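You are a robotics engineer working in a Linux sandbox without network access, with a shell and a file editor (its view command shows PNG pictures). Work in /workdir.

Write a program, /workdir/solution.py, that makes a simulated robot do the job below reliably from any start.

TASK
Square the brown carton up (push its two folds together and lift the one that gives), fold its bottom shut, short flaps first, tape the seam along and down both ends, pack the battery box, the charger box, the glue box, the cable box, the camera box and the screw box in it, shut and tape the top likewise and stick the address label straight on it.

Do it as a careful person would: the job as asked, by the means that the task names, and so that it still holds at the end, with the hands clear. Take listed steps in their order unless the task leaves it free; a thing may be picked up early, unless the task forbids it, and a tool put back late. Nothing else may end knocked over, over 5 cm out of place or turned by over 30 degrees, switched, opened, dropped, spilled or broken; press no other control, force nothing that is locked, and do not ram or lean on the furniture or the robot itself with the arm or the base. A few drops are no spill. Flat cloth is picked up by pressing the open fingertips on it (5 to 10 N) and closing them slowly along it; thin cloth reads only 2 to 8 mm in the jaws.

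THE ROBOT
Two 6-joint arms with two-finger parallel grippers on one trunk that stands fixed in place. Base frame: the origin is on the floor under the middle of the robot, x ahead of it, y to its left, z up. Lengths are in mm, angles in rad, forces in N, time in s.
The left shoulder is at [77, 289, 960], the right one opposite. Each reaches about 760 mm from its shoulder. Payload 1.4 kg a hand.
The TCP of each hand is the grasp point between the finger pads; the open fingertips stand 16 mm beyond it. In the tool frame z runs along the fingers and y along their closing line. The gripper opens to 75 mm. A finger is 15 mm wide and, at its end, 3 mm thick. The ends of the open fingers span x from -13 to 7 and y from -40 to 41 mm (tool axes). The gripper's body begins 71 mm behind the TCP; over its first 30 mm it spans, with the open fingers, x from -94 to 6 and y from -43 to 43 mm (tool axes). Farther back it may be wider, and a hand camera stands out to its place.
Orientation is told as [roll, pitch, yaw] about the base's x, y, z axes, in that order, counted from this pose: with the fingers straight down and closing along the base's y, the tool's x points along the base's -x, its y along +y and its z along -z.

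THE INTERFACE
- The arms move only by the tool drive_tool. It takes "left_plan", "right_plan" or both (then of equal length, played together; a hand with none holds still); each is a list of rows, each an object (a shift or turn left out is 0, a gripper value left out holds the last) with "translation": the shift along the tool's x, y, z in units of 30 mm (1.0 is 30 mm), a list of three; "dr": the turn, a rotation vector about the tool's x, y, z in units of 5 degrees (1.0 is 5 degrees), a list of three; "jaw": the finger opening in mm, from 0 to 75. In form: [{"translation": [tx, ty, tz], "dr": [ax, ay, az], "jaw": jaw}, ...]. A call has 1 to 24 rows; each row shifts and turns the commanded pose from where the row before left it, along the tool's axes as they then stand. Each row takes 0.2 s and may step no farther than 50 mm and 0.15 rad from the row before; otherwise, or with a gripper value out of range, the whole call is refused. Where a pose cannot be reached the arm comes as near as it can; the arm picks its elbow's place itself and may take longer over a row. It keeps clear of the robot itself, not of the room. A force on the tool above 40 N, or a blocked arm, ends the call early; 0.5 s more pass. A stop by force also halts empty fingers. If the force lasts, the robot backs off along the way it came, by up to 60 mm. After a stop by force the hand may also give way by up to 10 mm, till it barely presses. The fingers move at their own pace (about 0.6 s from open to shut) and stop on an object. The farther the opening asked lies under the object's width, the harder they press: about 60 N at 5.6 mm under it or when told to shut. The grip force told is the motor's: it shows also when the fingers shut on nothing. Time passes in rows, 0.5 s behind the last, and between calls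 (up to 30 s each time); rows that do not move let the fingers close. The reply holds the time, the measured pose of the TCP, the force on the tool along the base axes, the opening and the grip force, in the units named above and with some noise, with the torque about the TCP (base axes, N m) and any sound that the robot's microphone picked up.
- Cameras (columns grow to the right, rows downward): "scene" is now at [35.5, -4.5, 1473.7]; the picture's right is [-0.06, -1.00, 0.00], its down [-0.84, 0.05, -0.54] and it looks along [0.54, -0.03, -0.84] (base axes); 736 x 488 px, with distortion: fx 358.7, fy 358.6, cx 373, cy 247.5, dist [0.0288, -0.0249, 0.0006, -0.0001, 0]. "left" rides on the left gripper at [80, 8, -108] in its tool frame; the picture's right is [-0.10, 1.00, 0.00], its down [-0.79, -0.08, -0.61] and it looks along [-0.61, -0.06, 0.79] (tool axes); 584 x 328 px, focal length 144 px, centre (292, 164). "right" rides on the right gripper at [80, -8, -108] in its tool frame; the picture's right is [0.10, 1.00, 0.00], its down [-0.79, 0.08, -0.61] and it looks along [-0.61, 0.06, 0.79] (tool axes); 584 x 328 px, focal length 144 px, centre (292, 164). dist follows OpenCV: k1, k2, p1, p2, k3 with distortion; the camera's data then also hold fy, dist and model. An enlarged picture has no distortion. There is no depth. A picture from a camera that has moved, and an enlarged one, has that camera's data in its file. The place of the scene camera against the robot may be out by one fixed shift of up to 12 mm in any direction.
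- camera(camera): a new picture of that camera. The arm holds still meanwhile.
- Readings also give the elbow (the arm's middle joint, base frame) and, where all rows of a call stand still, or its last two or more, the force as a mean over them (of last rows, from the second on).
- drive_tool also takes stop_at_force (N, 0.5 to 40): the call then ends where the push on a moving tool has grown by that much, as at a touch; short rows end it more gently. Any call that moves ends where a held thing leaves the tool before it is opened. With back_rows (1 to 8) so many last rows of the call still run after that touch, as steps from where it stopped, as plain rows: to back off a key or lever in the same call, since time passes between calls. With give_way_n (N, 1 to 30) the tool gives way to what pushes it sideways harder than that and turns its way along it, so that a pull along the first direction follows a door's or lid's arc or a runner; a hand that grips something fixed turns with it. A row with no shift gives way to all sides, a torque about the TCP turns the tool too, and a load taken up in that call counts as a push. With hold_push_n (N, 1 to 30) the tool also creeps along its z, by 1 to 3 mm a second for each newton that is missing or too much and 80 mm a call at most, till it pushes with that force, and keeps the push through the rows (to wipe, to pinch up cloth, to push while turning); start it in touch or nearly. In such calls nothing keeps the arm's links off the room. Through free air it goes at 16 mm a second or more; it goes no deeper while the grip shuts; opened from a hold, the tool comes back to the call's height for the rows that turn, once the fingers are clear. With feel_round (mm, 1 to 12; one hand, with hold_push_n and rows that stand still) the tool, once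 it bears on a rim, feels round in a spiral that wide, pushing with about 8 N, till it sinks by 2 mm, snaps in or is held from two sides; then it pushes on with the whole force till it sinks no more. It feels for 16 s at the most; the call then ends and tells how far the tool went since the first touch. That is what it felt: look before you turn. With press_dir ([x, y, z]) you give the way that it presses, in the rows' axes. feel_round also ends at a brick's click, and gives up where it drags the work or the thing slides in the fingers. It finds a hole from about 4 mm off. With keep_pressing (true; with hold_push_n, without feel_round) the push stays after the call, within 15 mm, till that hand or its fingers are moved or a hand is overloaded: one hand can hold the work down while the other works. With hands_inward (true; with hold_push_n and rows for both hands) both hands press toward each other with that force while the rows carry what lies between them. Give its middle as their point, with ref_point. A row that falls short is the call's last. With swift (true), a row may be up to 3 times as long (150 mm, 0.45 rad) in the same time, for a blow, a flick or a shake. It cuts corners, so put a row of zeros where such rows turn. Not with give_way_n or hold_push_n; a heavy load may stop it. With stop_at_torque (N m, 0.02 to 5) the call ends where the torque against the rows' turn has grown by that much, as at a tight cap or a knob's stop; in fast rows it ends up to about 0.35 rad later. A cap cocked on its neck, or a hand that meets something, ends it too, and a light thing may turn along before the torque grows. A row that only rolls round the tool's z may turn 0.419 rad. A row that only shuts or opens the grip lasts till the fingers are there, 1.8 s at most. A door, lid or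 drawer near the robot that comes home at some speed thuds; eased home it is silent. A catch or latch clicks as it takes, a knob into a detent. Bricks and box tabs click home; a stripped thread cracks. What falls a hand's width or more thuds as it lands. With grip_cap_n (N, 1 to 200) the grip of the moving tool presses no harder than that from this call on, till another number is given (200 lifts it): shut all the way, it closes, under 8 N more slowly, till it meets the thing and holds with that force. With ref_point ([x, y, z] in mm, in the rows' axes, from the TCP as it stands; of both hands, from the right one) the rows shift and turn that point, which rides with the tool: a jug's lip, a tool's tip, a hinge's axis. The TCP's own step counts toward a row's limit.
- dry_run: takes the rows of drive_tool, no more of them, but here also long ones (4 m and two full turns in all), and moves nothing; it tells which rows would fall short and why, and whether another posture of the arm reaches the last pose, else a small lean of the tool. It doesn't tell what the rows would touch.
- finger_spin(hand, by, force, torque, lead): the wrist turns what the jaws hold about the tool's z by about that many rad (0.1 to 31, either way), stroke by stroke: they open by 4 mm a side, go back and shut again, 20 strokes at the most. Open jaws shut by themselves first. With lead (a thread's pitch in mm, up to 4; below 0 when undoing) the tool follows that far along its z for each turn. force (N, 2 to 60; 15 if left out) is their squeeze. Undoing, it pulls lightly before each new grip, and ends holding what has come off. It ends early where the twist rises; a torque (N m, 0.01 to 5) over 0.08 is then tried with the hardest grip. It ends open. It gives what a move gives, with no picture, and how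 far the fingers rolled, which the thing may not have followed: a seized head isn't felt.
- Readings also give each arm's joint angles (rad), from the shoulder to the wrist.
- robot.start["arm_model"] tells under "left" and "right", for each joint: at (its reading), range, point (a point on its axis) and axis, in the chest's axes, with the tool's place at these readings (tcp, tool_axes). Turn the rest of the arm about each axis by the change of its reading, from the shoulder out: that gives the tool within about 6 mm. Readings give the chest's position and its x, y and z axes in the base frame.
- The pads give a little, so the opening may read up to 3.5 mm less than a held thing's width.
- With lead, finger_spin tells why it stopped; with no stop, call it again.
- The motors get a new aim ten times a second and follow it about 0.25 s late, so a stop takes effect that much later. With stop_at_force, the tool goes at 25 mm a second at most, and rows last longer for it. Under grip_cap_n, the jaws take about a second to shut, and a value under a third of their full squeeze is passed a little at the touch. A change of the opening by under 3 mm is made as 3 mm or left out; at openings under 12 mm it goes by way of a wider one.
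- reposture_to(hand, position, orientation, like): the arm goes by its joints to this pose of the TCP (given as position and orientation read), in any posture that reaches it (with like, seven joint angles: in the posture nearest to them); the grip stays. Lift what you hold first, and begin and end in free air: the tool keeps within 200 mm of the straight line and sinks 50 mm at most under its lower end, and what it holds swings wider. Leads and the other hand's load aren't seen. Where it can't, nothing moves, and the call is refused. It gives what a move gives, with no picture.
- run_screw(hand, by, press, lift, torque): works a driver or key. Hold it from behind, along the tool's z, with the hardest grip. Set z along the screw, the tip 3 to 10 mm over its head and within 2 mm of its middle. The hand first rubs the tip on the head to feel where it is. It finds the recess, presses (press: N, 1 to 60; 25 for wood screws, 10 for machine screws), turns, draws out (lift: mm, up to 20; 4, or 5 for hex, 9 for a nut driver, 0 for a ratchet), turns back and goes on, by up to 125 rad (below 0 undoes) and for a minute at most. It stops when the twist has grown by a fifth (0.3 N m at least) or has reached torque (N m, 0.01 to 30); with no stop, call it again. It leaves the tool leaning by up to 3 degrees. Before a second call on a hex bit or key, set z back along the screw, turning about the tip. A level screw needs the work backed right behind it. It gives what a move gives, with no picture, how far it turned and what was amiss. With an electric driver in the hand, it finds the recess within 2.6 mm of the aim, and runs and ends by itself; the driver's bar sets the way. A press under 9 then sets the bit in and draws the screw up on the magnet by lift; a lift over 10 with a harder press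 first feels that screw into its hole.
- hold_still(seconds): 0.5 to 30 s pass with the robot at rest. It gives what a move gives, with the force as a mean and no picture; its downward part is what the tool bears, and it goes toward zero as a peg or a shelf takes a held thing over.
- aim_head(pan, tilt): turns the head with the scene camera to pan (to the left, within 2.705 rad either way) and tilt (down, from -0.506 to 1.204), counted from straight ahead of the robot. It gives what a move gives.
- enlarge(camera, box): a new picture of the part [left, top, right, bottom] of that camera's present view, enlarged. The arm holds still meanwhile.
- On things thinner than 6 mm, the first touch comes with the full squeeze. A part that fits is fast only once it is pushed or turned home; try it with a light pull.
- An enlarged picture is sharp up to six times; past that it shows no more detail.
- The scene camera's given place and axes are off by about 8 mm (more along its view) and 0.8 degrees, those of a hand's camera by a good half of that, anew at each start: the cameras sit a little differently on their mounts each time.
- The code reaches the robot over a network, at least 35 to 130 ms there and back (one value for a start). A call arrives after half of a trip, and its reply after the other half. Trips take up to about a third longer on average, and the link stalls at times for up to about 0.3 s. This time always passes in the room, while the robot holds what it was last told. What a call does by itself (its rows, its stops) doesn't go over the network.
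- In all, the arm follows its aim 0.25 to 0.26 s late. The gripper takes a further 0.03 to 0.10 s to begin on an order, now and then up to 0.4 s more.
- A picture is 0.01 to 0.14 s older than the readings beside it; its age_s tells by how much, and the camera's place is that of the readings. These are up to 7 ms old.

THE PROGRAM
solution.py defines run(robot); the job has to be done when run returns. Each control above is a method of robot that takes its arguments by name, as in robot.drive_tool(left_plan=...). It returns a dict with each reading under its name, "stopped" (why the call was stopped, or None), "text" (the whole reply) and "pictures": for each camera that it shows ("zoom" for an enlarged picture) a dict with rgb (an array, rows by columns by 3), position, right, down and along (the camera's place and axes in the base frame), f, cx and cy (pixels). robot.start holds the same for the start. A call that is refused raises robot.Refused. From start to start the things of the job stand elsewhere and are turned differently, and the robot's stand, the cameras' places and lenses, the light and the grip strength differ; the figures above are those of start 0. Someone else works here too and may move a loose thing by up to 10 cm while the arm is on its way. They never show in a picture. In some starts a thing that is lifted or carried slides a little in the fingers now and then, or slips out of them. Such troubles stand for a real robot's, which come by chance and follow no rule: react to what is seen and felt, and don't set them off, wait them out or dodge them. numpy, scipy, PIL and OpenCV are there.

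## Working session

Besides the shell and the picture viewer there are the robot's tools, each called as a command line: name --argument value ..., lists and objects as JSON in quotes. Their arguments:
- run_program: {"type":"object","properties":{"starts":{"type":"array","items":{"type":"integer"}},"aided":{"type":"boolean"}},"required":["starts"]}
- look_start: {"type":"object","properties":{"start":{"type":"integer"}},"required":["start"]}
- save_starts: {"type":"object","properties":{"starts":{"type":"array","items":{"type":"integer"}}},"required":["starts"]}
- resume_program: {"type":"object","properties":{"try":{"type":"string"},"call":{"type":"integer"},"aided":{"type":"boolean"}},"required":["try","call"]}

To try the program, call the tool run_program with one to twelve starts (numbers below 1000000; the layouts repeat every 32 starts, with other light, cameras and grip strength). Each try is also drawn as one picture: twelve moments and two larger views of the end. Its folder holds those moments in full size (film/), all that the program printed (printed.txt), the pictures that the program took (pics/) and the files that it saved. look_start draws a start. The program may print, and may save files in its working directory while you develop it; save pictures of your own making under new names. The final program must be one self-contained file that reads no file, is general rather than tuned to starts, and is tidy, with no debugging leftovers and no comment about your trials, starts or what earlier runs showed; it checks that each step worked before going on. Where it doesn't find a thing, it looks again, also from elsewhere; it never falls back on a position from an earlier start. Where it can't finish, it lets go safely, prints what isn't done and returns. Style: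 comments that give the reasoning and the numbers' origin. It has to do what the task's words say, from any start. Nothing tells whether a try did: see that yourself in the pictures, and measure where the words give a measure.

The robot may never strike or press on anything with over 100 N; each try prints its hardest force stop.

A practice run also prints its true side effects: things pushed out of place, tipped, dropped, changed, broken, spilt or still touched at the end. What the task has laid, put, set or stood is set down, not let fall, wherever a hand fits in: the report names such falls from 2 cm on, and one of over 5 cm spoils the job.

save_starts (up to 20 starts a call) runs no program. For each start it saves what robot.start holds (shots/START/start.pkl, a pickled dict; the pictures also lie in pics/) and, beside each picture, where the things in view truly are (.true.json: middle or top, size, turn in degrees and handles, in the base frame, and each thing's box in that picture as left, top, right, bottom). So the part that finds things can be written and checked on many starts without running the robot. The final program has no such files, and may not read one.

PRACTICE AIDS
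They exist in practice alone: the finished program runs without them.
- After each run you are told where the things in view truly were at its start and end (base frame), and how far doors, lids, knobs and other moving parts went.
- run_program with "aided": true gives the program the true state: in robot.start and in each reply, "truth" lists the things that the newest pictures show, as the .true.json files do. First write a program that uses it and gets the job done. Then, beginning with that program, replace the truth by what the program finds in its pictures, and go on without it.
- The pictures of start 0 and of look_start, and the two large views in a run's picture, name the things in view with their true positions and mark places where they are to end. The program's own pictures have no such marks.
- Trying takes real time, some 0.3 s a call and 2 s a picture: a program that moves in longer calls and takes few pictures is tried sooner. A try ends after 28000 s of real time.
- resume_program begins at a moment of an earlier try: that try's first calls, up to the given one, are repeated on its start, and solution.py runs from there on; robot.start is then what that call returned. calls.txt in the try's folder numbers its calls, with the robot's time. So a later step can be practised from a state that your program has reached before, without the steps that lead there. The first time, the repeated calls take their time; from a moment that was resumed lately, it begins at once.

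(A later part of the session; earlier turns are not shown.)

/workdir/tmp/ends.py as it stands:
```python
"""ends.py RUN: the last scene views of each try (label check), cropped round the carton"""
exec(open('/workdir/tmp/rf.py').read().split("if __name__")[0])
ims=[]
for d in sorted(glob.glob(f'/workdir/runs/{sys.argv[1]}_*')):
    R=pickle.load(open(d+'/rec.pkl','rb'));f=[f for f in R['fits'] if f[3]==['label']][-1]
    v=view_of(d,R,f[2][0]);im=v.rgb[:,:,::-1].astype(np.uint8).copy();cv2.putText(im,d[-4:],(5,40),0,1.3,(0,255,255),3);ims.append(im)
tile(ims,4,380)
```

run_program --starts '[1152,1153,1154,1155,1156,1157,1158,1159,1160,1161,1162,1163]'

```text
start 1152: the program ran to its end; ended at 1389 s after 782 calls; force stops 0; side effects: none; picture: runs/142_start1152/film.png
truly, at the start (base frame, mm): brown carton middle [501.0, -134.0, 742.0], turned -102.0 degrees; battery box middle [346.0, 21.0, 749.0], turned -77.0 degrees; brown carton inside top [457.0, -125.0, 828.0], turned -102.0 degrees; charger box middle [384.0, 131.0, 757.0], turned -24.0 degrees; glue box middle [626.0, 223.0, 753.0], turned -175.0 degrees; cable box middle [577.0, 56.0, 752.0], turned -111.0 degrees; camera box middle [453.0, 259.0, 751.0], turned 21.0 degrees; screw box middle [490.0, 65.0, 750.0], turned -156.0 degrees; address label middle [674.0, 62.0, 815.0], turned -78.0 degrees; brown carton front bottom flap middle [409.0, -115.0, 742.0], turned to 0.0 degrees (shut 90.0, open 0.0); brown carton left bottom flap middle [420.0, -82.0, 749.0], turned to 0.0 degrees (shut 90.0, open 0.0); brown carton back bottom flap middle [375.0, -282.0, 752.0], turned to 0.0 degrees (shut 90.0, open 0.0); brown carton left wall middle [508.0, -100.0, 749.0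], turned to 2.0 degrees (shut 90.0, open 0.0); brown carton right bottom flap middle [372.0, -317.0, 745.0], turned to -0.0 degrees (shut 90.0, open 0.0); brown carton back wall middle [467.0, -301.0, 752.0], turned to 178.0 degrees (shut 90.0, open 0.0); brown carton left top flap middle [596.0, -118.0, 749.0], turned to 0.0 degrees (shut 90.0, open 0.0)
truly, at the end (base frame, mm): brown carton middle [504.0, -74.0, 792.0], turned -44.0 degrees; brown carton inside top [444.0, -137.0, 748.0], turned -44.0 degrees; address label middle [415.0, -177.0, 845.0], turned -134.0 degrees
truly, parts that move: brown carton front bottom flap turns from 90 (shut) to 0 (open) degrees: 0 at the start, -0.1 to 90.4 on the way, 90 at the end; brown carton left bottom flap turns from 90 (shut) to 0 (open) degrees: 0 at the start, -0.4 to 162 on the way, 89.7 at the end; brown carton back bottom flap turns from 90 (shut) to 0 (open) degrees: 0 at the start, 0 to 90.5 on the way, 90 at the end; brown carton left wall turns from 90 (shut) to 0 (open) degrees: 2 at the start, 2 to 92.9 on the way, 91.7 at the end; brown carton right bottom flap turns from 90 (shut) to 0 (open) degrees: -0 at the start, -0 to 153.3 on the way, 89.7 at the end; brown carton back wall turns from 90 (shut) to 0 (open) degrees: 178 at the start, 45 to 178 on the way, 88.3 at the end; brown carton left top flap turns from 90 (shut) to 0 (open) degrees: 0 at the start, 0 to 156.3 on the way, 92.2 at the end; brown carton front top flap turns from 90 (shut) to 0 (open) degrees: 0 at the start, -1.4 to 90.3 on the way, 90.2 at the end
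make room: a move was cut short (stopped in row 4 (left hand): the held thing left the tool; the commanded pose is now the measured one)
the battery has slipped out
The parcel is packed, taped and labelled.

start 1153: the program ran to its end; ended at 1415 s after 807 calls; force stops 0; side effects: none; picture: runs/142_start1153/film.png
truly, at the start (base frame, mm): brown carton middle [491.0, -140.0, 742.0], turned -61.0 degrees; battery box middle [402.0, 78.0, 749.0], turned 52.0 degrees; brown carton inside top [452.0, -162.0, 828.0], turned -61.0 degrees; charger box middle [456.0, 178.0, 757.0], turned 19.0 degrees; glue box middle [615.0, 360.0, 753.0], turned -123.0 degrees; cable box middle [556.0, 81.0, 752.0], turned 32.0 degrees; camera box middle [611.0, 178.0, 751.0], turned -4.0 degrees; screw box middle [400.0, 266.0, 750.0], turned 7.0 degrees; address label middle [737.0, 103.0, 815.0], turned -84.0 degrees; brown carton left bottom flap middle [395.0, -153.0, 749.0], turned to 0.0 degrees (shut 90.0, open 0.0); brown carton front bottom flap middle [408.0, -185.0, 742.0], turned to 0.0 degrees (shut 90.0, open 0.0); brown carton left wall middle [474.0, -109.0, 749.0], turned to 2.0 degrees (shut 90.0, open 0.0); brown carton left top flap middle [552.0, -66.0, 749.0], turned to 0.0 degrees (shut 90.0, open 0.0); brown carton back bottom flap middle [490.0, -334.0, 752.0], turned to 0.0 degrees (shut 90.0, open 0.0); brown carton front top flap middle [573.0, -95.0, 742.0], turned to 0.0 degrees (shut 90.0, open 0.0)
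truly, at the end (base frame, mm): brown carton middle [494.0, -40.0, 792.0], turned -47.0 degrees; address label middle [401.0, -132.0, 845.0], turned -137.0 degrees
truly, parts that move: brown carton left bottom flap turns from 90 (shut) to 0 (open) degrees: 0 at the start, -0.2 to 159.9 on the way, 89.7 at the end; brown carton front bottom flap turns from 90 (shut) to 0 (open) degrees: 0 at the start, -0.1 to 90.5 on the way, 90 at the end; brown carton left wall turns from 90 (shut) to 0 (open) degrees: 2 at the start, 2 to 93.6 on the way, 88.2 at the end; brown carton left top flap turns from 90 (shut) to 0 (open) degrees: 0 at the start, -1.5 to 158.7 on the way, 93.8 at the end; brown carton back bottom flap turns from 90 (shut) to 0 (open) degrees: 0 at the start, 0 to 90.3 on the way, 90 at the end; brown carton front top flap turns from 90 (shut) to 0 (open) degrees: 0 at the start, -1.8 to 90.3 on the way, 90.2 at the end; brown carton back wall turns from 90 (shut) to 0 (open) degrees: 178 at the start, 45 to 178 on the way, 91.8 at the end; brown carton back top flap turns from 90 (shut) to 0 (open) degrees: 0 at the start, 0 to 90.3 on the way, 90.1 at the end
square the carton up: the right hand cannot reach [ 499. -461.  783.]
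The parcel is packed, taped and labelled.

start 1154: the program ran to its end; ended at 1330 s after 769 calls; force stops 0; side effects: none; picture: runs/142_start1154/film.png
truly, at the start (base frame, mm): brown carton middle [475.0, -125.0, 742.0], turned -66.0 degrees; battery box middle [432.0, 260.0, 749.0], turned 111.0 degrees; brown carton inside top [435.0, -143.0, 828.0], turned -66.0 degrees; charger box middle [516.0, 243.0, 757.0], turned 87.0 degrees; glue box middle [568.0, 404.0, 753.0], turned 29.0 degrees; cable box middle [544.0, 83.0, 752.0], turned 165.0 degrees; camera box middle [444.0, 127.0, 751.0], turned -150.0 degrees; screw box middle [595.0, 165.0, 750.0], turned -164.0 degrees; address label middle [755.0, 221.0, 815.0], turned -92.0 degrees; brown carton left bottom flap middle [379.0, -130.0, 749.0], turned to 0.0 degrees (shut 90.0, open 0.0); brown carton front bottom flap middle [390.0, -163.0, 742.0], turned to 0.0 degrees (shut 90.0, open 0.0); brown carton left wall middle [461.0, -93.0, 749.0], turned to 2.0 degrees (shut 90.0, open 0.0); brown carton left top flap middle [544.0, -57.0, 749.0], turned to 0.0 degrees (shut 90.0, open 0.0); brown carton front top flap middle [561.0, -88.0, 742.0], turned to 0.0 degrees (shut 90.0, open 0.0); brown carton back bottom flap middle [458.0, -319.0, 752.0], turned to 0.0 degrees (shut 90.0, open 0.0); brown carton back wall middle [544.0, -281.0, 752.0], turned to 178.0 degrees (shut 90.0, open 0.0)
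truly, at the end (base frame, mm): brown carton middle [496.0, -38.0, 792.0], turned -45.0 degrees; address label middle [408.0, -131.0, 845.0], turned -134.0 degrees
truly, parts that move: brown carton left bottom flap turns from 90 (shut) to 0 (open) degrees: 0 at the start, 0 to 161.1 on the way, 89.7 at the end; brown carton front bottom flap turns from 90 (shut) to 0 (open) degrees: 0 at the start, -0.1 to 90.6 on the way, 90 at the end; brown carton left wall turns from 90 (shut) to 0 (open) degrees: 2 at the start, 2 to 93.6 on the way, 90.1 at the end; brown carton left top flap turns from 90 (shut) to 0 (open) degrees: 0 at the start, 0 to 157.3 on the way, 92.9 at the end; brown carton front top flap turns from 90 (shut) to 0 (open) degrees: 0 at the start, -1.5 to 90.5 on the way, 90.3 at the end; brown carton back bottom flap turns from 90 (shut) to 0 (open) degrees: 0 at the start, 0 to 90.6 on the way, 90 at the end; brown carton back wall turns from 90 (shut) to 0 (open) degrees: 178 at the start, 45 to 178 on the way, 89.9 at the end; brown carton back top flap turns from 90 (shut) to 0 (open) degrees: 0 at the start, 0 to 90.5 on the way, 90.3 at the end
The parcel is packed, taped and labelled.

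start 1155: the program ran to its end; ended at 1419 s after 792 calls; force stops 0; side effects: none; picture: runs/142_start1155/film.png
truly, at the start (base frame, mm): brown carton middle [395.0, -235.0, 742.0], turned -99.0 degrees; battery box middle [333.0, 6.0, 749.0], turned 125.0 degrees; brown carton inside top [351.0, -228.0, 828.0], turned -99.0 degrees; charger box middle [369.0, 258.0, 757.0], turned -5.0 degrees; glue box middle [356.0, 138.0, 753.0], turned 102.0 degrees; cable box middle [473.0, -13.0, 752.0], turned 27.0 degrees; camera box middle [446.0, 67.0, 751.0], turned 4.0 degrees; screw box middle [578.0, 196.0, 750.0], turned 90.0 degrees; address label middle [645.0, 44.0, 815.0], turned -113.0 degrees; brown carton left bottom flap middle [312.0, -186.0, 749.0], turned to 0.0 degrees (shut 90.0, open 0.0); brown carton left wall middle [401.0, -201.0, 749.0], turned to 2.0 degrees (shut 90.0, open 0.0); brown carton front bottom flap middle [303.0, -220.0, 742.0], turned to 0.0 degrees (shut 90.0, open 0.0); brown carton left top flap middle [490.0, -216.0, 749.0], turned to 0.0 degrees (shut 90.0, open 0.0); brown carton front top flap middle [488.0, -251.0, 742.0], turned to 0.0 degrees (shut 90.0, open 0.0); brown carton back bottom flap middle [275.0, -388.0, 752.0], turned to 0.0 degrees (shut 90.0, open 0.0); brown carton back wall middle [368.0, -403.0, 752.0], turned to 178.0 degrees (shut 90.0, open 0.0)
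truly, at the end (base frame, mm): brown carton middle [505.0, -40.0, 792.0], turned -46.0 degrees; address label middle [408.0, -135.0, 845.0], turned -136.0 degrees; red tape gun middle [463.0, -659.0, 769.0], turned 11.0 degrees
truly, parts that move: brown carton left bottom flap turns from 90 (shut) to 0 (open) degrees: 0 at the start, -0.2 to 157.6 on the way, 89.7 at the end; brown carton left wall turns from 90 (shut) to 0 (open) degrees: 2 at the start, 2 to 93 on the way, 91.2 at the end; brown carton front bottom flap turns from 90 (shut) to 0 (open) degrees: 0 at the start, -1.8 to 90.4 on the way, 90 at the end; brown carton left top flap turns from 90 (shut) to 0 (open) degrees: 0 at the start, 0 to 154 on the way, 91.1 at the end; brown carton front top flap turns from 90 (shut) to 0 (open) degrees: 0 at the start, -0.1 to 90.3 on the way, 90.2 at the end; brown carton back bottom flap turns from 90 (shut) to 0 (open) degrees: 0 at the start, -2.1 to 90.5 on the way, 90 at the end; brown carton back wall turns from 90 (shut) to 0 (open) degrees: 178 at the start, 45 to 178 on the way, 88.8 at the end; brown carton back top flap turns from 90 (shut) to 0 (open) degrees: 0 at the start, -0.2 to 90.3 on the way, 90.1 at the end
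put the tape gun back: a move was cut short (stopped in row 4 (right hand): the held thing left the tool; the commanded pose is now the measured one)
the gun has slipped out
The parcel is packed, taped and labelled.

start 1156: the program ran to its end; ended at 1478 s after 837 calls; force stops 1, the hardest at 40 N; side effects: none; picture: runs/142_start1156/film.png
truly, at the start (base frame, mm): battery box middle [385.0, -65.0, 749.0], turned 2.0 degrees; brown carton inside top [484.0, -221.0, 828.0], turned -90.0 degrees; charger box middle [469.0, -19.0, 757.0], turned 85.0 degrees; glue box middle [373.0, 155.0, 753.0], turned 14.0 degrees; cable box middle [545.0, -24.0, 752.0], turned 69.0 degrees; camera box middle [480.0, 163.0, 751.0], turned -36.0 degrees; screw box middle [622.0, 127.0, 750.0], turned 40.0 degrees; address label middle [665.0, 0.0, 815.0], turned -90.0 degrees; brown carton left bottom flap middle [439.0, -186.0, 749.0], turned to 0.0 degrees (shut 90.0, open 0.0); brown carton front bottom flap middle [435.0, -221.0, 742.0], turned to 0.0 degrees (shut 90.0, open 0.0); brown carton back bottom flap middle [435.0, -391.0, 752.0], turned to 0.0 degrees (shut 90.0, open 0.0); brown carton left wall middle [529.0, -186.0, 749.0], turned to 2.0 degrees (shut 90.0, open 0.0); brown carton back wall middle [528.0, -391.0, 752.0], turned to 178.0 degrees (shut 90.0, open 0.0); brown carton left top flap middle [619.0, -186.0, 749.0], turned to 0.0 degrees (shut 90.0, open 0.0); brown carton back top flap middle [622.0, -391.0, 752.0], turned to 0.0 degrees (shut 90.0, open 0.0)
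truly, at the end (base frame, mm): brown carton middle [445.0, -54.0, 792.0], turned -44.0 degrees; address label middle [355.0, -153.0, 845.0], turned -134.0 degrees; brown carton back wall middle [322.0, -176.0, 792.0], turned to 89.0 degrees (shut 90.0, open 0.0)
truly, parts that move: brown carton left bottom flap turns from 90 (shut) to 0 (open) degrees: 0 at the start, -1.8 to 160.5 on the way, 89.7 at the end; brown carton front bottom flap turns from 90 (shut) to 0 (open) degrees: 0 at the start, -0.1 to 90.6 on the way, 90 at the end; brown carton back bottom flap turns from 90 (shut) to 0 (open) degrees: 0 at the start, 0 to 90.6 on the way, 90 at the end; brown carton left wall turns from 90 (shut) to 0 (open) degrees: 2 at the start, 2 to 93 on the way, 91 at the end; brown carton back wall turns from 90 (shut) to 0 (open) degrees: 178 at the start, 45 to 178 on the way, 89 at the end; brown carton left top flap turns from 90 (shut) to 0 (open) degrees: 0 at the start, -0.5 to 152.9 on the way, 90.4 at the end; brown carton back top flap turns from 90 (shut) to 0 (open) degrees: 0 at the start, 0 to 90.3 on the way, 90.1 at the end; brown carton right bottom flap turns from 90 (shut) to 0 (open) degrees: -0 at the start, -0 to 151 on the way, 89.7 at the end
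tape the top: a move was cut short (stopped in row 1 (right hand): the force on the tool passed its limit at 40 N (the readings are from after the stop); the commanded pose is now the measured one)
The parcel is packed, taped and labelled.

start 1157: the program ran to its end; ended at 1512 s after 843 calls; force stops 1, the hardest at 40 N; side effects: none; picture: runs/142_start1157/film.png
truly, at the start (base frame, mm): brown carton middle [440.0, -255.0, 742.0], turned -90.0 degrees; battery box middle [345.0, -55.0, 749.0], turned 165.0 degrees; brown carton inside top [395.0, -255.0, 828.0], turned -90.0 degrees; charger box middle [329.0, 20.0, 757.0], turned -3.0 degrees; glue box middle [391.0, 116.0, 753.0], turned 82.0 degrees; cable box middle [518.0, -70.0, 752.0], turned -33.0 degrees; camera box middle [508.0, 45.0, 751.0], turned -125.0 degrees; screw box middle [291.0, 178.0, 750.0], turned -126.0 degrees; address label middle [615.0, 0.0, 815.0], turned -90.0 degrees; brown carton left bottom flap middle [350.0, -220.0, 749.0], turned to 0.0 degrees (shut 90.0, open 0.0); brown carton front bottom flap middle [346.0, -255.0, 742.0], turned to 0.0 degrees (shut 90.0, open 0.0); brown carton back bottom flap middle [346.0, -425.0, 752.0], turned to 0.0 degrees (shut 90.0, open 0.0); brown carton left wall middle [440.0, -220.0, 749.0], turned to 2.0 degrees (shut 90.0, open 0.0); brown carton back wall middle [440.0, -425.0, 752.0], turned to 178.0 degrees (shut 90.0, open 0.0); brown carton left top flap middle [530.0, -220.0, 749.0], turned to 0.0 degrees (shut 90.0, open 0.0); brown carton front top flap middle [534.0, -255.0, 742.0], turned to 0.0 degrees (shut 90.0, open 0.0)
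truly, at the end (base frame, mm): brown carton middle [451.0, -95.0, 792.0], turned -44.0 degrees; address label middle [365.0, -192.0, 845.0], turned -133.0 degrees; brown carton back wall middle [332.0, -222.0, 792.0], turned to 90.9 degrees (shut 90.0, open 0.0); red tape gun middle [433.0, -716.0, 769.0], turned -6.0 degrees; brown carton back top flap middle [362.0, -191.0, 843.0], turned to 90.1 degrees (shut 90.0, open 0.0)
truly, parts that move: brown carton left bottom flap turns from 90 (shut) to 0 (open) degrees: 0 at the start, -0.6 to 158.7 on the way, 89.7 at the end; brown carton front bottom flap turns from 90 (shut) to 0 (open) degrees: 0 at the start, -0.1 to 90.6 on the way, 90 at the end; brown carton back bottom flap turns from 90 (shut) to 0 (open) degrees: 0 at the start, 0 to 90.5 on the way, 90 at the end; brown carton left wall turns from 90 (shut) to 0 (open) degrees: 2 at the start, 2 to 93 on the way, 89.1 at the end; brown carton back wall turns from 90 (shut) to 0 (open) degrees: 178 at the start, 45 to 178 on the way, 90.9 at the end; brown carton left top flap turns from 90 (shut) to 0 (open) degrees: 0 at the start, 0 to 156 on the way, 92.2 at the end; brown carton front top flap turns from 90 (shut) to 0 (open) degrees: 0 at the start, -1.5 to 90.4 on the way, 90.3 at the end; brown carton back top flap turns from 90 (shut) to 0 (open) degrees: 0 at the start, -0.2 to 90.4 on the way, 90.1 at the end
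square the carton up: a move was cut short (stopped in row 12 (right hand): the force on the tool passed its limit at 40 N (the readings are from after the stop); the commanded pose is now the measured one)
The parcel is packed, taped and labelled.

start 1158: the program ran to its end; ended at 1310 s after 751 calls; force stops 0; side effects: none; picture: runs/142_start1158/film.png
truly, at the start (base frame, mm): battery box middle [377.0, 176.0, 749.0], turned -175.0 degrees; brown carton inside top [395.0, -55.0, 828.0], turned -90.0 degrees; charger box middle [277.0, 219.0, 757.0], turned 88.0 degrees; glue box middle [316.0, 311.0, 753.0], turned 32.0 degrees; cable box middle [499.0, 123.0, 752.0], turned 109.0 degrees; camera box middle [470.0, 236.0, 751.0], turned 79.0 degrees; screw box middle [525.0, 360.0, 750.0], turned -80.0 degrees; address label middle [615.0, 200.0, 815.0], turned -90.0 degrees; brown carton left bottom flap middle [350.0, -20.0, 749.0], turned to 0.0 degrees (shut 90.0, open 0.0); brown carton front bottom flap middle [346.0, -55.0, 742.0], turned to 0.0 degrees (shut 90.0, open 0.0); brown carton left wall middle [440.0, -20.0, 749.0], turned to 2.0 degrees (shut 90.0, open 0.0); brown carton back bottom flap middle [346.0, -225.0, 752.0], turned to 0.0 degrees (shut 90.0, open 0.0); brown carton back wall middle [440.0, -225.0, 752.0], turned to 178.0 degrees (shut 90.0, open 0.0); brown carton left top flap middle [530.0, -20.0, 749.0], turned to 0.0 degrees (shut 90.0, open 0.0); brown carton front top flap middle [534.0, -55.0, 742.0], turned to 0.0 degrees (shut 90.0, open 0.0); label feeder middle [641.0, 200.0, 777.0], turned -90.0 degrees
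truly, at the end (base frame, mm): brown carton middle [482.0, -20.0, 792.0], turned -45.0 degrees; address label middle [390.0, -117.0, 845.0], turned -135.0 degrees; red tape gun middle [445.0, -524.0, 769.0], turned 4.0 degrees
truly, parts that move: brown carton left bottom flap turns from 90 (shut) to 0 (open) degrees: 0 at the start, 0 to 157.3 on the way, 89.7 at the end; brown carton front bottom flap turns from 90 (shut) to 0 (open) degrees: 0 at the start, -0.1 to 90.4 on the way, 90 at the end; brown carton left wall turns from 90 (shut) to 0 (open) degrees: 2 at the start, 2 to 92.9 on the way, 92 at the end; brown carton back bottom flap turns from 90 (shut) to 0 (open) degrees: 0 at the start, 0 to 90.4 on the way, 90 at the end; brown carton back wall turns from 90 (shut) to 0 (open) degrees: 178 at the start, 45 to 178 on the way, 88 at the end; brown carton left top flap turns from 90 (shut) to 0 (open) degrees: 0 at the start, 0 to 150.7 on the way, 90 at the end; brown carton front top flap turns from 90 (shut) to 0 (open) degrees: 0 at the start, -1.4 to 90.3 on the way, 90.3 at the end; brown carton back top flap turns from 90 (shut) to 0 (open) degrees: 0 at the start, -1.1 to 90.3 on the way, 90.1 at the end
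pack the glue box: a move was cut short (stopped in row 18 (left hand): the held thing left the tool; the commanded pose is now the measured one)
the glue has slipped out
The parcel is packed, taped and labelled.

start 1159: the program ran to its end; ended at 1380 s after 806 calls; force stops 0; side effects: none; picture: runs/142_start1159/film.png
truly, at the start (base frame, mm): brown carton middle [470.0, -71.0, 742.0], turned -88.0 degrees; battery box middle [548.0, 251.0, 749.0], turned 145.0 degrees; brown carton inside top [426.0, -72.0, 828.0], turned -88.0 degrees; charger box middle [555.0, 368.0, 757.0], turned 29.0 degrees; glue box middle [422.0, 217.0, 753.0], turned 10.0 degrees; cable box middle [505.0, 136.0, 752.0], turned 14.0 degrees; camera box middle [673.0, 345.0, 751.0], turned 42.0 degrees; screw box middle [409.0, 397.0, 750.0], turned 131.0 degrees; address label middle [756.0, 189.0, 815.0], turned -84.0 degrees; brown carton front bottom flap middle [376.0, -74.0, 742.0], turned to 0.0 degrees (shut 90.0, open 0.0); brown carton left bottom flap middle [379.0, -39.0, 749.0], turned to 0.0 degrees (shut 90.0, open 0.0); brown carton back bottom flap middle [383.0, -244.0, 752.0], turned to 0.0 degrees (shut 90.0, open 0.0); brown carton left wall middle [469.0, -36.0, 749.0], turned to 2.0 degrees (shut 90.0, open 0.0); brown carton back wall middle [476.0, -240.0, 752.0], turned to 178.0 degrees (shut 90.0, open 0.0); brown carton left top flap middle [559.0, -32.0, 749.0], turned to 0.0 degrees (shut 90.0, open 0.0); brown carton front top flap middle [564.0, -67.0, 742.0], turned to 0.0 degrees (shut 90.0, open 0.0)
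truly, at the end (base frame, mm): brown carton middle [498.0, -30.0, 792.0], turned -42.0 degrees; address label middle [412.0, -127.0, 845.0], turned -132.0 degrees
truly, parts that move: brown carton front bottom flap turns from 90 (shut) to 0 (open) degrees: 0 at the start, -0.1 to 90.4 on the way, 90 at the end; brown carton left bottom flap turns from 90 (shut) to 0 (open) degrees: 0 at the start, -0.1 to 160.6 on the way, 89.7 at the end; brown carton back bottom flap turns from 90 (shut) to 0 (open) degrees: 0 at the start, 0 to 90.5 on the way, 90 at the end; brown carton left wall turns from 90 (shut) to 0 (open) degrees: 2 at the start, 2 to 93 on the way, 91.4 at the end; brown carton back wall turns from 90 (shut) to 0 (open) degrees: 178 at the start, 45 to 178 on the way, 88.6 at the end; brown carton left top flap turns from 90 (shut) to 0 (open) degrees: 0 at the start, 0 to 158.5 on the way, 93.7 at the end; brown carton front top flap turns from 90 (shut) to 0 (open) degrees: 0 at the start, -1.5 to 90.4 on the way, 90.2 at the end; brown carton back top flap turns from 90 (shut) to 0 (open) degrees: 0 at the start, 0 to 90.4 on the way, 90.2 at the end
The parcel is packed, taped and labelled.

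start 1160: the program ran to its end; ended at 1262 s after 730 calls; force stops 0; side effects: none; picture: runs/142_start1160/film.png
truly, at the start (base frame, mm): battery box middle [368.0, 43.0, 749.0], turned -103.0 degrees; brown carton inside top [452.0, -165.0, 828.0], turned -99.0 degrees; charger box middle [535.0, 92.0, 757.0], turned 8.0 degrees; glue box middle [390.0, 164.0, 753.0], turned -22.0 degrees; cable box middle [414.0, 265.0, 752.0], turned 1.0 degrees; camera box middle [561.0, 265.0, 751.0], turned 72.0 degrees; screw box middle [521.0, 7.0, 750.0], turned 42.0 degrees; address label middle [653.0, 166.0, 815.0], turned -82.0 degrees; brown carton left bottom flap middle [412.0, -124.0, 749.0], turned to 0.0 degrees (shut 90.0, open 0.0); brown carton front bottom flap middle [403.0, -158.0, 742.0], turned to 0.0 degrees (shut 90.0, open 0.0); brown carton left wall middle [501.0, -138.0, 749.0], turned to 2.0 degrees (shut 90.0, open 0.0); brown carton back bottom flap middle [377.0, -326.0, 752.0], turned to 0.0 degrees (shut 90.0, open 0.0); brown carton back wall middle [469.0, -340.0, 752.0], turned to 178.0 degrees (shut 90.0, open 0.0); brown carton left top flap middle [590.0, -152.0, 749.0], turned to 0.0 degrees (shut 90.0, open 0.0); label feeder middle [679.0, 170.0, 777.0], turned -82.0 degrees; brown carton back top flap middle [562.0, -355.0, 752.0], turned to 0.0 degrees (shut 90.0, open 0.0)
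truly, at the end (base frame, mm): brown carton middle [505.0, -27.0, 792.0], turned -44.0 degrees; address label middle [415.0, -121.0, 845.0], turned -134.0 degrees
truly, parts that move: brown carton left bottom flap turns from 90 (shut) to 0 (open) degrees: 0 at the start, -0.3 to 153.7 on the way, 89.7 at the end; brown carton front bottom flap turns from 90 (shut) to 0 (open) degrees: 0 at the start, -0.1 to 90.4 on the way, 90 at the end; brown carton left wall turns from 90 (shut) to 0 (open) degrees: 2 at the start, 2 to 92.9 on the way, 88.1 at the end; brown carton back bottom flap turns from 90 (shut) to 0 (open) degrees: 0 at the start, 0 to 90.4 on the way, 90 at the end; brown carton back wall turns from 90 (shut) to 0 (open) degrees: 178 at the start, 45 to 178 on the way, 91.9 at the end; brown carton left top flap turns from 90 (shut) to 0 (open) degrees: 0 at the start, 0 to 161.7 on the way, 95.5 at the end; brown carton back top flap turns from 90 (shut) to 0 (open) degrees: 0 at the start, 0 to 90.3 on the way, 90 at the end; brown carton front top flap turns from 90 (shut) to 0 (open) degrees: 0 at the start, -1.4 to 90.4 on the way, 90 at the end
The parcel is packed, taped and labelled.

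start 1161: the program ran to its end; ended at 1308 s after 722 calls; force stops 0; side effects: none; picture: runs/142_start1161/film.png
truly, at the start (base frame, mm): brown carton middle [390.0, -105.0, 742.0], turned -90.0 degrees; battery box middle [288.0, 334.0, 749.0], turned -87.0 degrees; brown carton inside top [345.0, -105.0, 828.0], turned -90.0 degrees; charger box middle [507.0, 279.0, 757.0], turned 3.0 degrees; glue box middle [406.0, 192.0, 753.0], turned 133.0 degrees; cable box middle [430.0, 85.0, 752.0], turned -6.0 degrees; camera box middle [228.0, 168.0, 751.0], turned -123.0 degrees; screw box middle [307.0, 113.0, 750.0], turned 71.0 degrees; address label middle [565.0, 150.0, 815.0], turned -90.0 degrees; brown carton front bottom flap middle [296.0, -105.0, 742.0], turned to 0.0 degrees (shut 90.0, open 0.0); brown carton left bottom flap middle [300.0, -70.0, 749.0], turned to 0.0 degrees (shut 90.0, open 0.0); brown carton left wall middle [390.0, -70.0, 749.0], turned to 2.0 degrees (shut 90.0, open 0.0); brown carton back bottom flap middle [296.0, -275.0, 752.0], turned to 0.0 degrees (shut 90.0, open 0.0); brown carton back wall middle [390.0, -275.0, 752.0], turned to 178.0 degrees (shut 90.0, open 0.0); brown carton left top flap middle [480.0, -70.0, 749.0], turned to 0.0 degrees (shut 90.0, open 0.0); brown carton front top flap middle [484.0, -105.0, 742.0], turned to 0.0 degrees (shut 90.0, open 0.0)
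truly, at the end (base frame, mm): brown carton middle [505.0, -33.0, 792.0], turned -46.0 degrees; address label middle [415.0, -125.0, 845.0], turned -136.0 degrees; red tape gun middle [393.0, -567.0, 769.0], turned -3.0 degrees
truly, parts that move: brown carton front bottom flap turns from 90 (shut) to 0 (open) degrees: 0 at the start, -0.1 to 90.4 on the way, 90 at the end; brown carton left bottom flap turns from 90 (shut) to 0 (open) degrees: 0 at the start, 0 to 160.8 on the way, 89.7 at the end; brown carton left wall turns from 90 (shut) to 0 (open) degrees: 2 at the start, 2 to 92.9 on the way, 91.6 at the end; brown carton back bottom flap turns from 90 (shut) to 0 (open) degrees: 0 at the start, 0 to 90.5 on the way, 90 at the end; brown carton back wall turns from 90 (shut) to 0 (open) degrees: 178 at the start, 45 to 178 on the way, 88.4 at the end; brown carton left top flap turns from 90 (shut) to 0 (open) degrees: 0 at the start, 0 to 154.4 on the way, 91.4 at the end; brown carton front top flap turns from 90 (shut) to 0 (open) degrees: 0 at the start, -1.5 to 90.3 on the way, 90.2 at the end; brown carton back top flap turns from 90 (shut) to 0 (open) degrees: 0 at the start, -0.2 to 90.3 on the way, 90.1 at the end
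The parcel is packed, taped and labelled.

start 1162: the program ran to its end; ended at 1449 s after 852 calls; force stops 0; side effects: none; picture: runs/142_start1162/film.png
truly, at the start (base frame, mm): battery box middle [378.0, -70.0, 749.0], turned -148.0 degrees; brown carton inside top [395.0, -255.0, 828.0], turned -90.0 degrees; charger box middle [348.0, 162.0, 757.0], turned -155.0 degrees; glue box middle [271.0, 159.0, 753.0], turned 82.0 degrees; cable box middle [513.0, -99.0, 752.0], turned -9.0 degrees; camera box middle [311.0, 29.0, 751.0], turned 40.0 degrees; screw box middle [433.0, 139.0, 750.0], turned -81.0 degrees; address label middle [615.0, 0.0, 815.0], turned -90.0 degrees; brown carton left bottom flap middle [350.0, -220.0, 749.0], turned to 0.0 degrees (shut 90.0, open 0.0); brown carton front bottom flap middle [346.0, -255.0, 742.0], turned to 0.0 degrees (shut 90.0, open 0.0); brown carton left wall middle [440.0, -220.0, 749.0], turned to 2.0 degrees (shut 90.0, open 0.0); brown carton back bottom flap middle [346.0, -425.0, 752.0], turned to 0.0 degrees (shut 90.0, open 0.0); brown carton left top flap middle [530.0, -220.0, 749.0], turned to 0.0 degrees (shut 90.0, open 0.0); brown carton front top flap middle [534.0, -255.0, 742.0], turned to 0.0 degrees (shut 90.0, open 0.0); brown carton back wall middle [440.0, -425.0, 752.0], turned to 178.0 degrees (shut 90.0, open 0.0); brown carton back top flap middle [534.0, -425.0, 752.0], turned to 0.0 degrees (shut 90.0, open 0.0)
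truly, at the end (base frame, mm): brown carton middle [474.0, -114.0, 792.0], turned -45.0 degrees; address label middle [381.0, -210.0, 845.0], turned -135.0 degrees; red tape gun middle [286.0, -753.0, 769.0], turned 11.0 degrees; brown carton back wall middle [355.0, -240.0, 792.0], turned to 91.8 degrees (shut 90.0, open 0.0); brown carton back top flap middle [385.0, -210.0, 843.0], turned to 90.1 degrees (shut 90.0, open 0.0)
truly, parts that move: brown carton left bottom flap turns from 90 (shut) to 0 (open) degrees: 0 at the start, -1 to 160.1 on the way, 89.7 at the end; brown carton front bottom flap turns from 90 (shut) to 0 (open) degrees: 0 at the start, -0.1 to 90.5 on the way, 90 at the end; brown carton left wall turns from 90 (shut) to 0 (open) degrees: 2 at the start, 2 to 93 on the way, 88.2 at the end; brown carton back bottom flap turns from 90 (shut) to 0 (open) degrees: 0 at the start, 0 to 90.4 on the way, 90 at the end; brown carton left top flap turns from 90 (shut) to 0 (open) degrees: 0 at the start, -1.3 to 158.5 on the way, 93.7 at the end; brown carton front top flap turns from 90 (shut) to 0 (open) degrees: 0 at the start, -1.3 to 90.4 on the way, 90.3 at the end; brown carton back wall turns from 90 (shut) to 0 (open) degrees: 178 at the start, 45 to 178 on the way, 91.8 at the end; brown carton back top flap turns from 90 (shut) to 0 (open) degrees: 0 at the start, 0 to 90.3 on the way, 90.1 at the end
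put the tape gun back: the gun is not in sight
put the tape gun back: the gun is not in sight
put the tape gun back: the gun is not in sight
put the tape gun back: the gun is not in sight
put the tape gun back: the gun is not in sight
put the tape gun back: the gun is not in sight
Not done: put the tape gun back

start 1163: the program ran to its end; ended at 1328 s after 731 calls; force stops 0; side effects: none; picture: runs/142_start1163/film.png
truly, at the start (base frame, mm): brown carton middle [427.0, -151.0, 742.0], turned -78.0 degrees; battery box middle [392.0, 48.0, 749.0], turned -101.0 degrees; brown carton inside top [384.0, -160.0, 828.0], turned -78.0 degrees; charger box middle [283.0, 315.0, 757.0], turned -88.0 degrees; glue box middle [531.0, 324.0, 753.0], turned -20.0 degrees; cable box middle [372.0, 372.0, 752.0], turned 79.0 degrees; camera box middle [521.0, 44.0, 751.0], turned -59.0 degrees; screw box middle [453.0, 137.0, 750.0], turned 5.0 degrees; address label middle [646.0, 154.0, 815.0], turned -108.0 degrees; brown carton left bottom flap middle [332.0, -135.0, 749.0], turned to 0.0 degrees (shut 90.0, open 0.0); brown carton front bottom flap middle [336.0, -170.0, 742.0], turned to 0.0 degrees (shut 90.0, open 0.0); brown carton left wall middle [420.0, -117.0, 749.0], turned to 2.0 degrees (shut 90.0, open 0.0); brown carton left top flap middle [508.0, -98.0, 749.0], turned to 0.0 degrees (shut 90.0, open 0.0); brown carton front top flap middle [519.0, -131.0, 742.0], turned to 0.0 degrees (shut 90.0, open 0.0); brown carton back bottom flap middle [371.0, -336.0, 752.0], turned to 0.0 degrees (shut 90.0, open 0.0); brown carton back wall middle [463.0, -317.0, 752.0], turned to 178.0 degrees (shut 90.0, open 0.0)
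truly, at the end (base frame, mm): brown carton middle [480.0, -10.0, 792.0], turned -42.0 degrees; address label middle [393.0, -110.0, 845.0], turned -132.0 degrees; red tape gun middle [438.0, -594.0, 769.0], turned 4.0 degrees
truly, parts that move: brown carton left bottom flap turns from 90 (shut) to 0 (open) degrees: 0 at the start, 0 to 153 on the way, 89.7 at the end; brown carton front bottom flap turns from 90 (shut) to 0 (open) degrees: 0 at the start, -0.1 to 90.4 on the way, 90 at the end; brown carton left wall turns from 90 (shut) to 0 (open) degrees: 2 at the start, 2 to 93 on the way, 89.5 at the end; brown carton left top flap turns from 90 (shut) to 0 (open) degrees: 0 at the start, 0 to 151.7 on the way, 89.9 at the end; brown carton front top flap turns from 90 (shut) to 0 (open) degrees: 0 at the start, -0.7 to 90.3 on the way, 90.2 at the end; brown carton back bottom flap turns from 90 (shut) to 0 (open) degrees: 0 at the start, 0 to 90.4 on the way, 90 at the end; brown carton back wall turns from 90 (shut) to 0 (open) degrees: 178 at the start, 45 to 178 on the way, 90.5 at the end; brown carton back top flap turns from 90 (shut) to 0 (open) degrees: 0 at the start, 0 to 90.3 on the way, 90.1 at the end
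The parcel is packed, taped and labelled.
```

```bash
cd /workdir; grep -n 'EXC\|=====\|PLAN' runs/142_start1162/log.txt | cut -c1-220 | tail -22; grep -n 'gun' runs/142_start1162/log.txt | cut -c1-230 | head -70; python3 -W ignore tmp/ends.py 142
```

```text
608:[436  787] ===== pack the charger box
639:[462  830] ===== pack the glue box
670:[488  872] ===== pack the cable box
705:[517  919] ===== pack the camera box
739:[545  961] ===== pack the screw box
774:[574 1005] ===== fold the top flaps
828:[627 1105] ===== tape the top
968:[716 1265] ===== stick the label on
1040:[783 1378] ===== put the tape gun back
1055:[794 1393]   EXC take Failed('the gun is not in sight')
1056:[794 1393]  EXC return_gun Failed('the gun is not in sight')
1063:[805 1403]   EXC refind Failed('the gun is not in sight')
1064:[805 1403]  EXC return_gun Failed('the gun is not in sight')
1071:[816 1414]   EXC refind Failed('the gun is not in sight')
1072:[816 1414]  EXC return_gun Failed('the gun is not in sight')
1079:[827 1425]   EXC refind Failed('the gun is not in sight')
1080:[827 1425]  EXC return_gun Failed('the gun is not in sight')
1087:[838 1436]   EXC refind Failed('the gun is not in sight')
1088:[838 1436]  EXC return_gun Failed('the gun is not in sight')
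1095:[849 1446]   EXC refind Failed('the gun is not in sight')
1096:[849 1446]  EXC return_gun Failed('the gun is not in sight')
1101:[852 1449] ===== clear the hands
5:[  6   10]  FIT gun 0.97 [6] [ 455.5 -709.5    5.3] | true None
37:[ 45   82]  FIT gun 0.73 [45] [ 448.5 -713.3   -4.4] | true None
38:[ 45   82]  FIT gun 0.73 [45] [ 448.5 -713.3   -4.4] | true None
43:[ 48   84] gun [ 448.5 -713.3   -4.4] None
126:[100  161]  > refind gun
127:[100  161]  > park gun
128:[100  161]   > refind gun
129:[100  161]   > take gun
131:[102  164]    FIT gun 0.30 [102] [ 460.1 -715.2   -4.9] | true None
132:[102  164]    FIT gun 0.73 [102] [ 458.4 -723.1    6.3] | true None
133:[102  164]   > refind gun
134:[102  164]   > take gun
136:[104  167]    FIT gun 0.58 [104] [ 460.7 -723.3    5.9] | true None
137:[104  167]    FIT gun 0.29 [104] [ 467.1 -728.5   17.6] | true None
138:[104  167]    FIT gun 0.27 [104] [ 459.9 -716.3   -4.1] | true None
139:[104  167]    FIT gun 0.29 [104] [ 468.3 -732.8   24.3] | true None
140:[104  167]    FIT gun 0.29 [104] [ 460.1 -709.3  -14.4] | true None
141:[104  167]    FIT gun 0.29 [104] [ 473.7 -737.5   34.8] | true None
142:[104  167]    FIT gun 0.30 [104] [ 460.3 -702.5  -25. ] | true None
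143:[104  167]    FIT gun 0.32 [104] [ 479.3 -741.6   45.1] | true None
144:[104  167]    FIT gun 0.30 [104] [ 461.4 -697.9  -31.9] | true None
153:[112  175]   > refind gun
160:[118  183]    FIT gun 0.41 [118] [ 308.  -759.8    4.6] | true None
161:[118  183]    FIT gun 0.27 [118] [ 328.4 -756.1   13.4] | true None
162:[118  183]    FIT gun 0.20 [118] [ 322.6 -746.    -4.5] | true None
163:[118  183]    FIT gun 0.21 [118] [ 334.7 -772.6   21.8] | true None
164:[118  183]    FIT gun 0.21 [118] [ 323.  -739.5  -13.6] | true None
165:[118  183]    FIT gun 0.20 [118] [ 334.9 -767.1   33.2] | true None
166:[118  183]    FIT gun 0.20 [118] [ 320.6 -734.4  -22.9] | true None
167:[118  183]    FIT gun 0.21 [118] [ 344.2 -781.1   41. ] | true None
168:[118  183]    FIT gun 0.21 [118] [ 325.  -727.   -32.6] | true None
227:[158  247]  > refind gun
292:[212  366]   > refind gun
384:[276  497]    > refind gun
404:[291  527]  > refind gun
405:[291  527]  > take gun
407:[293  531]   FIT gun 0.47 [293] [ 290.5 -762.7    5.1] | true None
408:[293  531]   FIT gun 0.48 [293] [ 294.3 -759.8    8.6] | true None
409:[293  531]   FIT gun 0.35 [293] [ 290.1 -748.8   -9.4] | true None
410:[293  531]   FIT gun 0.37 [293] [ 297.9 -767.7   22.1] | true None
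411:[293  531]   FIT gun 0.38 [293] [ 290.5 -748.   -10.2] | true None
412:[293  531]   FIT gun 0.41 [293] [ 304.4 -773.5   34.9] | true None
413:[293  531]   FIT gun 0.30 [293] [ 289.6 -739.3  -25.7] | true None
414:[293  531]   FIT gun 0.29 [293] [ 305.7 -780.5   42.2] | true None
415:[293  531]   FIT gun 0.35 [293] [ 292.7 -730.7  -37.2] | true None
416:[293  531]  > refind gun
417:[293  531]  > take gun
419:[295  532]   FIT gun 0.58 [295] [ 292.4 -762.     4.8] | true None
420:[295  532]   FIT gun 0.63 [295] [ 293.4 -758.9    6.8] | true None
429:[303  541]  > refind gun
446:[317  568]   > see_gun_in_hand
491:[362  650]   FIT gun 0.59 [362] [ 291.6 -759.8    7.3] | true None
492:[362  650]   FIT gun 0.59 [362] [ 291.8 -754.8   10.3] | true None
493:[362  650]   FIT gun 0.60 [362] [ 292.9 -760.1    7. ] | true None
494:[362  650]   FIT gun 0.34 [362] [ 300.1 -772.4   30.2] | true None
495:[362  650]   FIT gun 0.29 [362] [ 287.5 -749.2   -6.5] | true None
496:[362  650]   FIT gun 0.36 [362] [ 302.8 -774.8   36.6] | true None
497:[362  650]   FIT gun 0.40 [362] [ 288.2 -736.8  -17.5] | true None
498:[362  650]   FIT gun 0.30 [362] [ 306.9 -776.7   46.3] | true None
499:[362  650]   FIT gun 0.38 [362] [ 288.8 -730.3  -27.9] | true None
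517:[369  664]   > refind gun
539:[384  693]   > refind gun
560:[398  722]   > refind gun
833:[628 1105]    > refind gun
856:[642 1132]  > refind gun
857:[642 1132]  > take gun
859:[644 1137]   FIT gun 0.54 [644] [ 288.3 -760.6    7.6] | true None
860:[644 1137]   FIT gun 0.59 [644] [ 289.7 -756.8    9.9] | true None
861:[644 1137]   FIT gun 0.41 [644] [ 286.9 -749.    -2.6] | true None
862:[644 1137]   FIT gun 0.44 [644] [ 294.  -763.9   22.6] | true None
```

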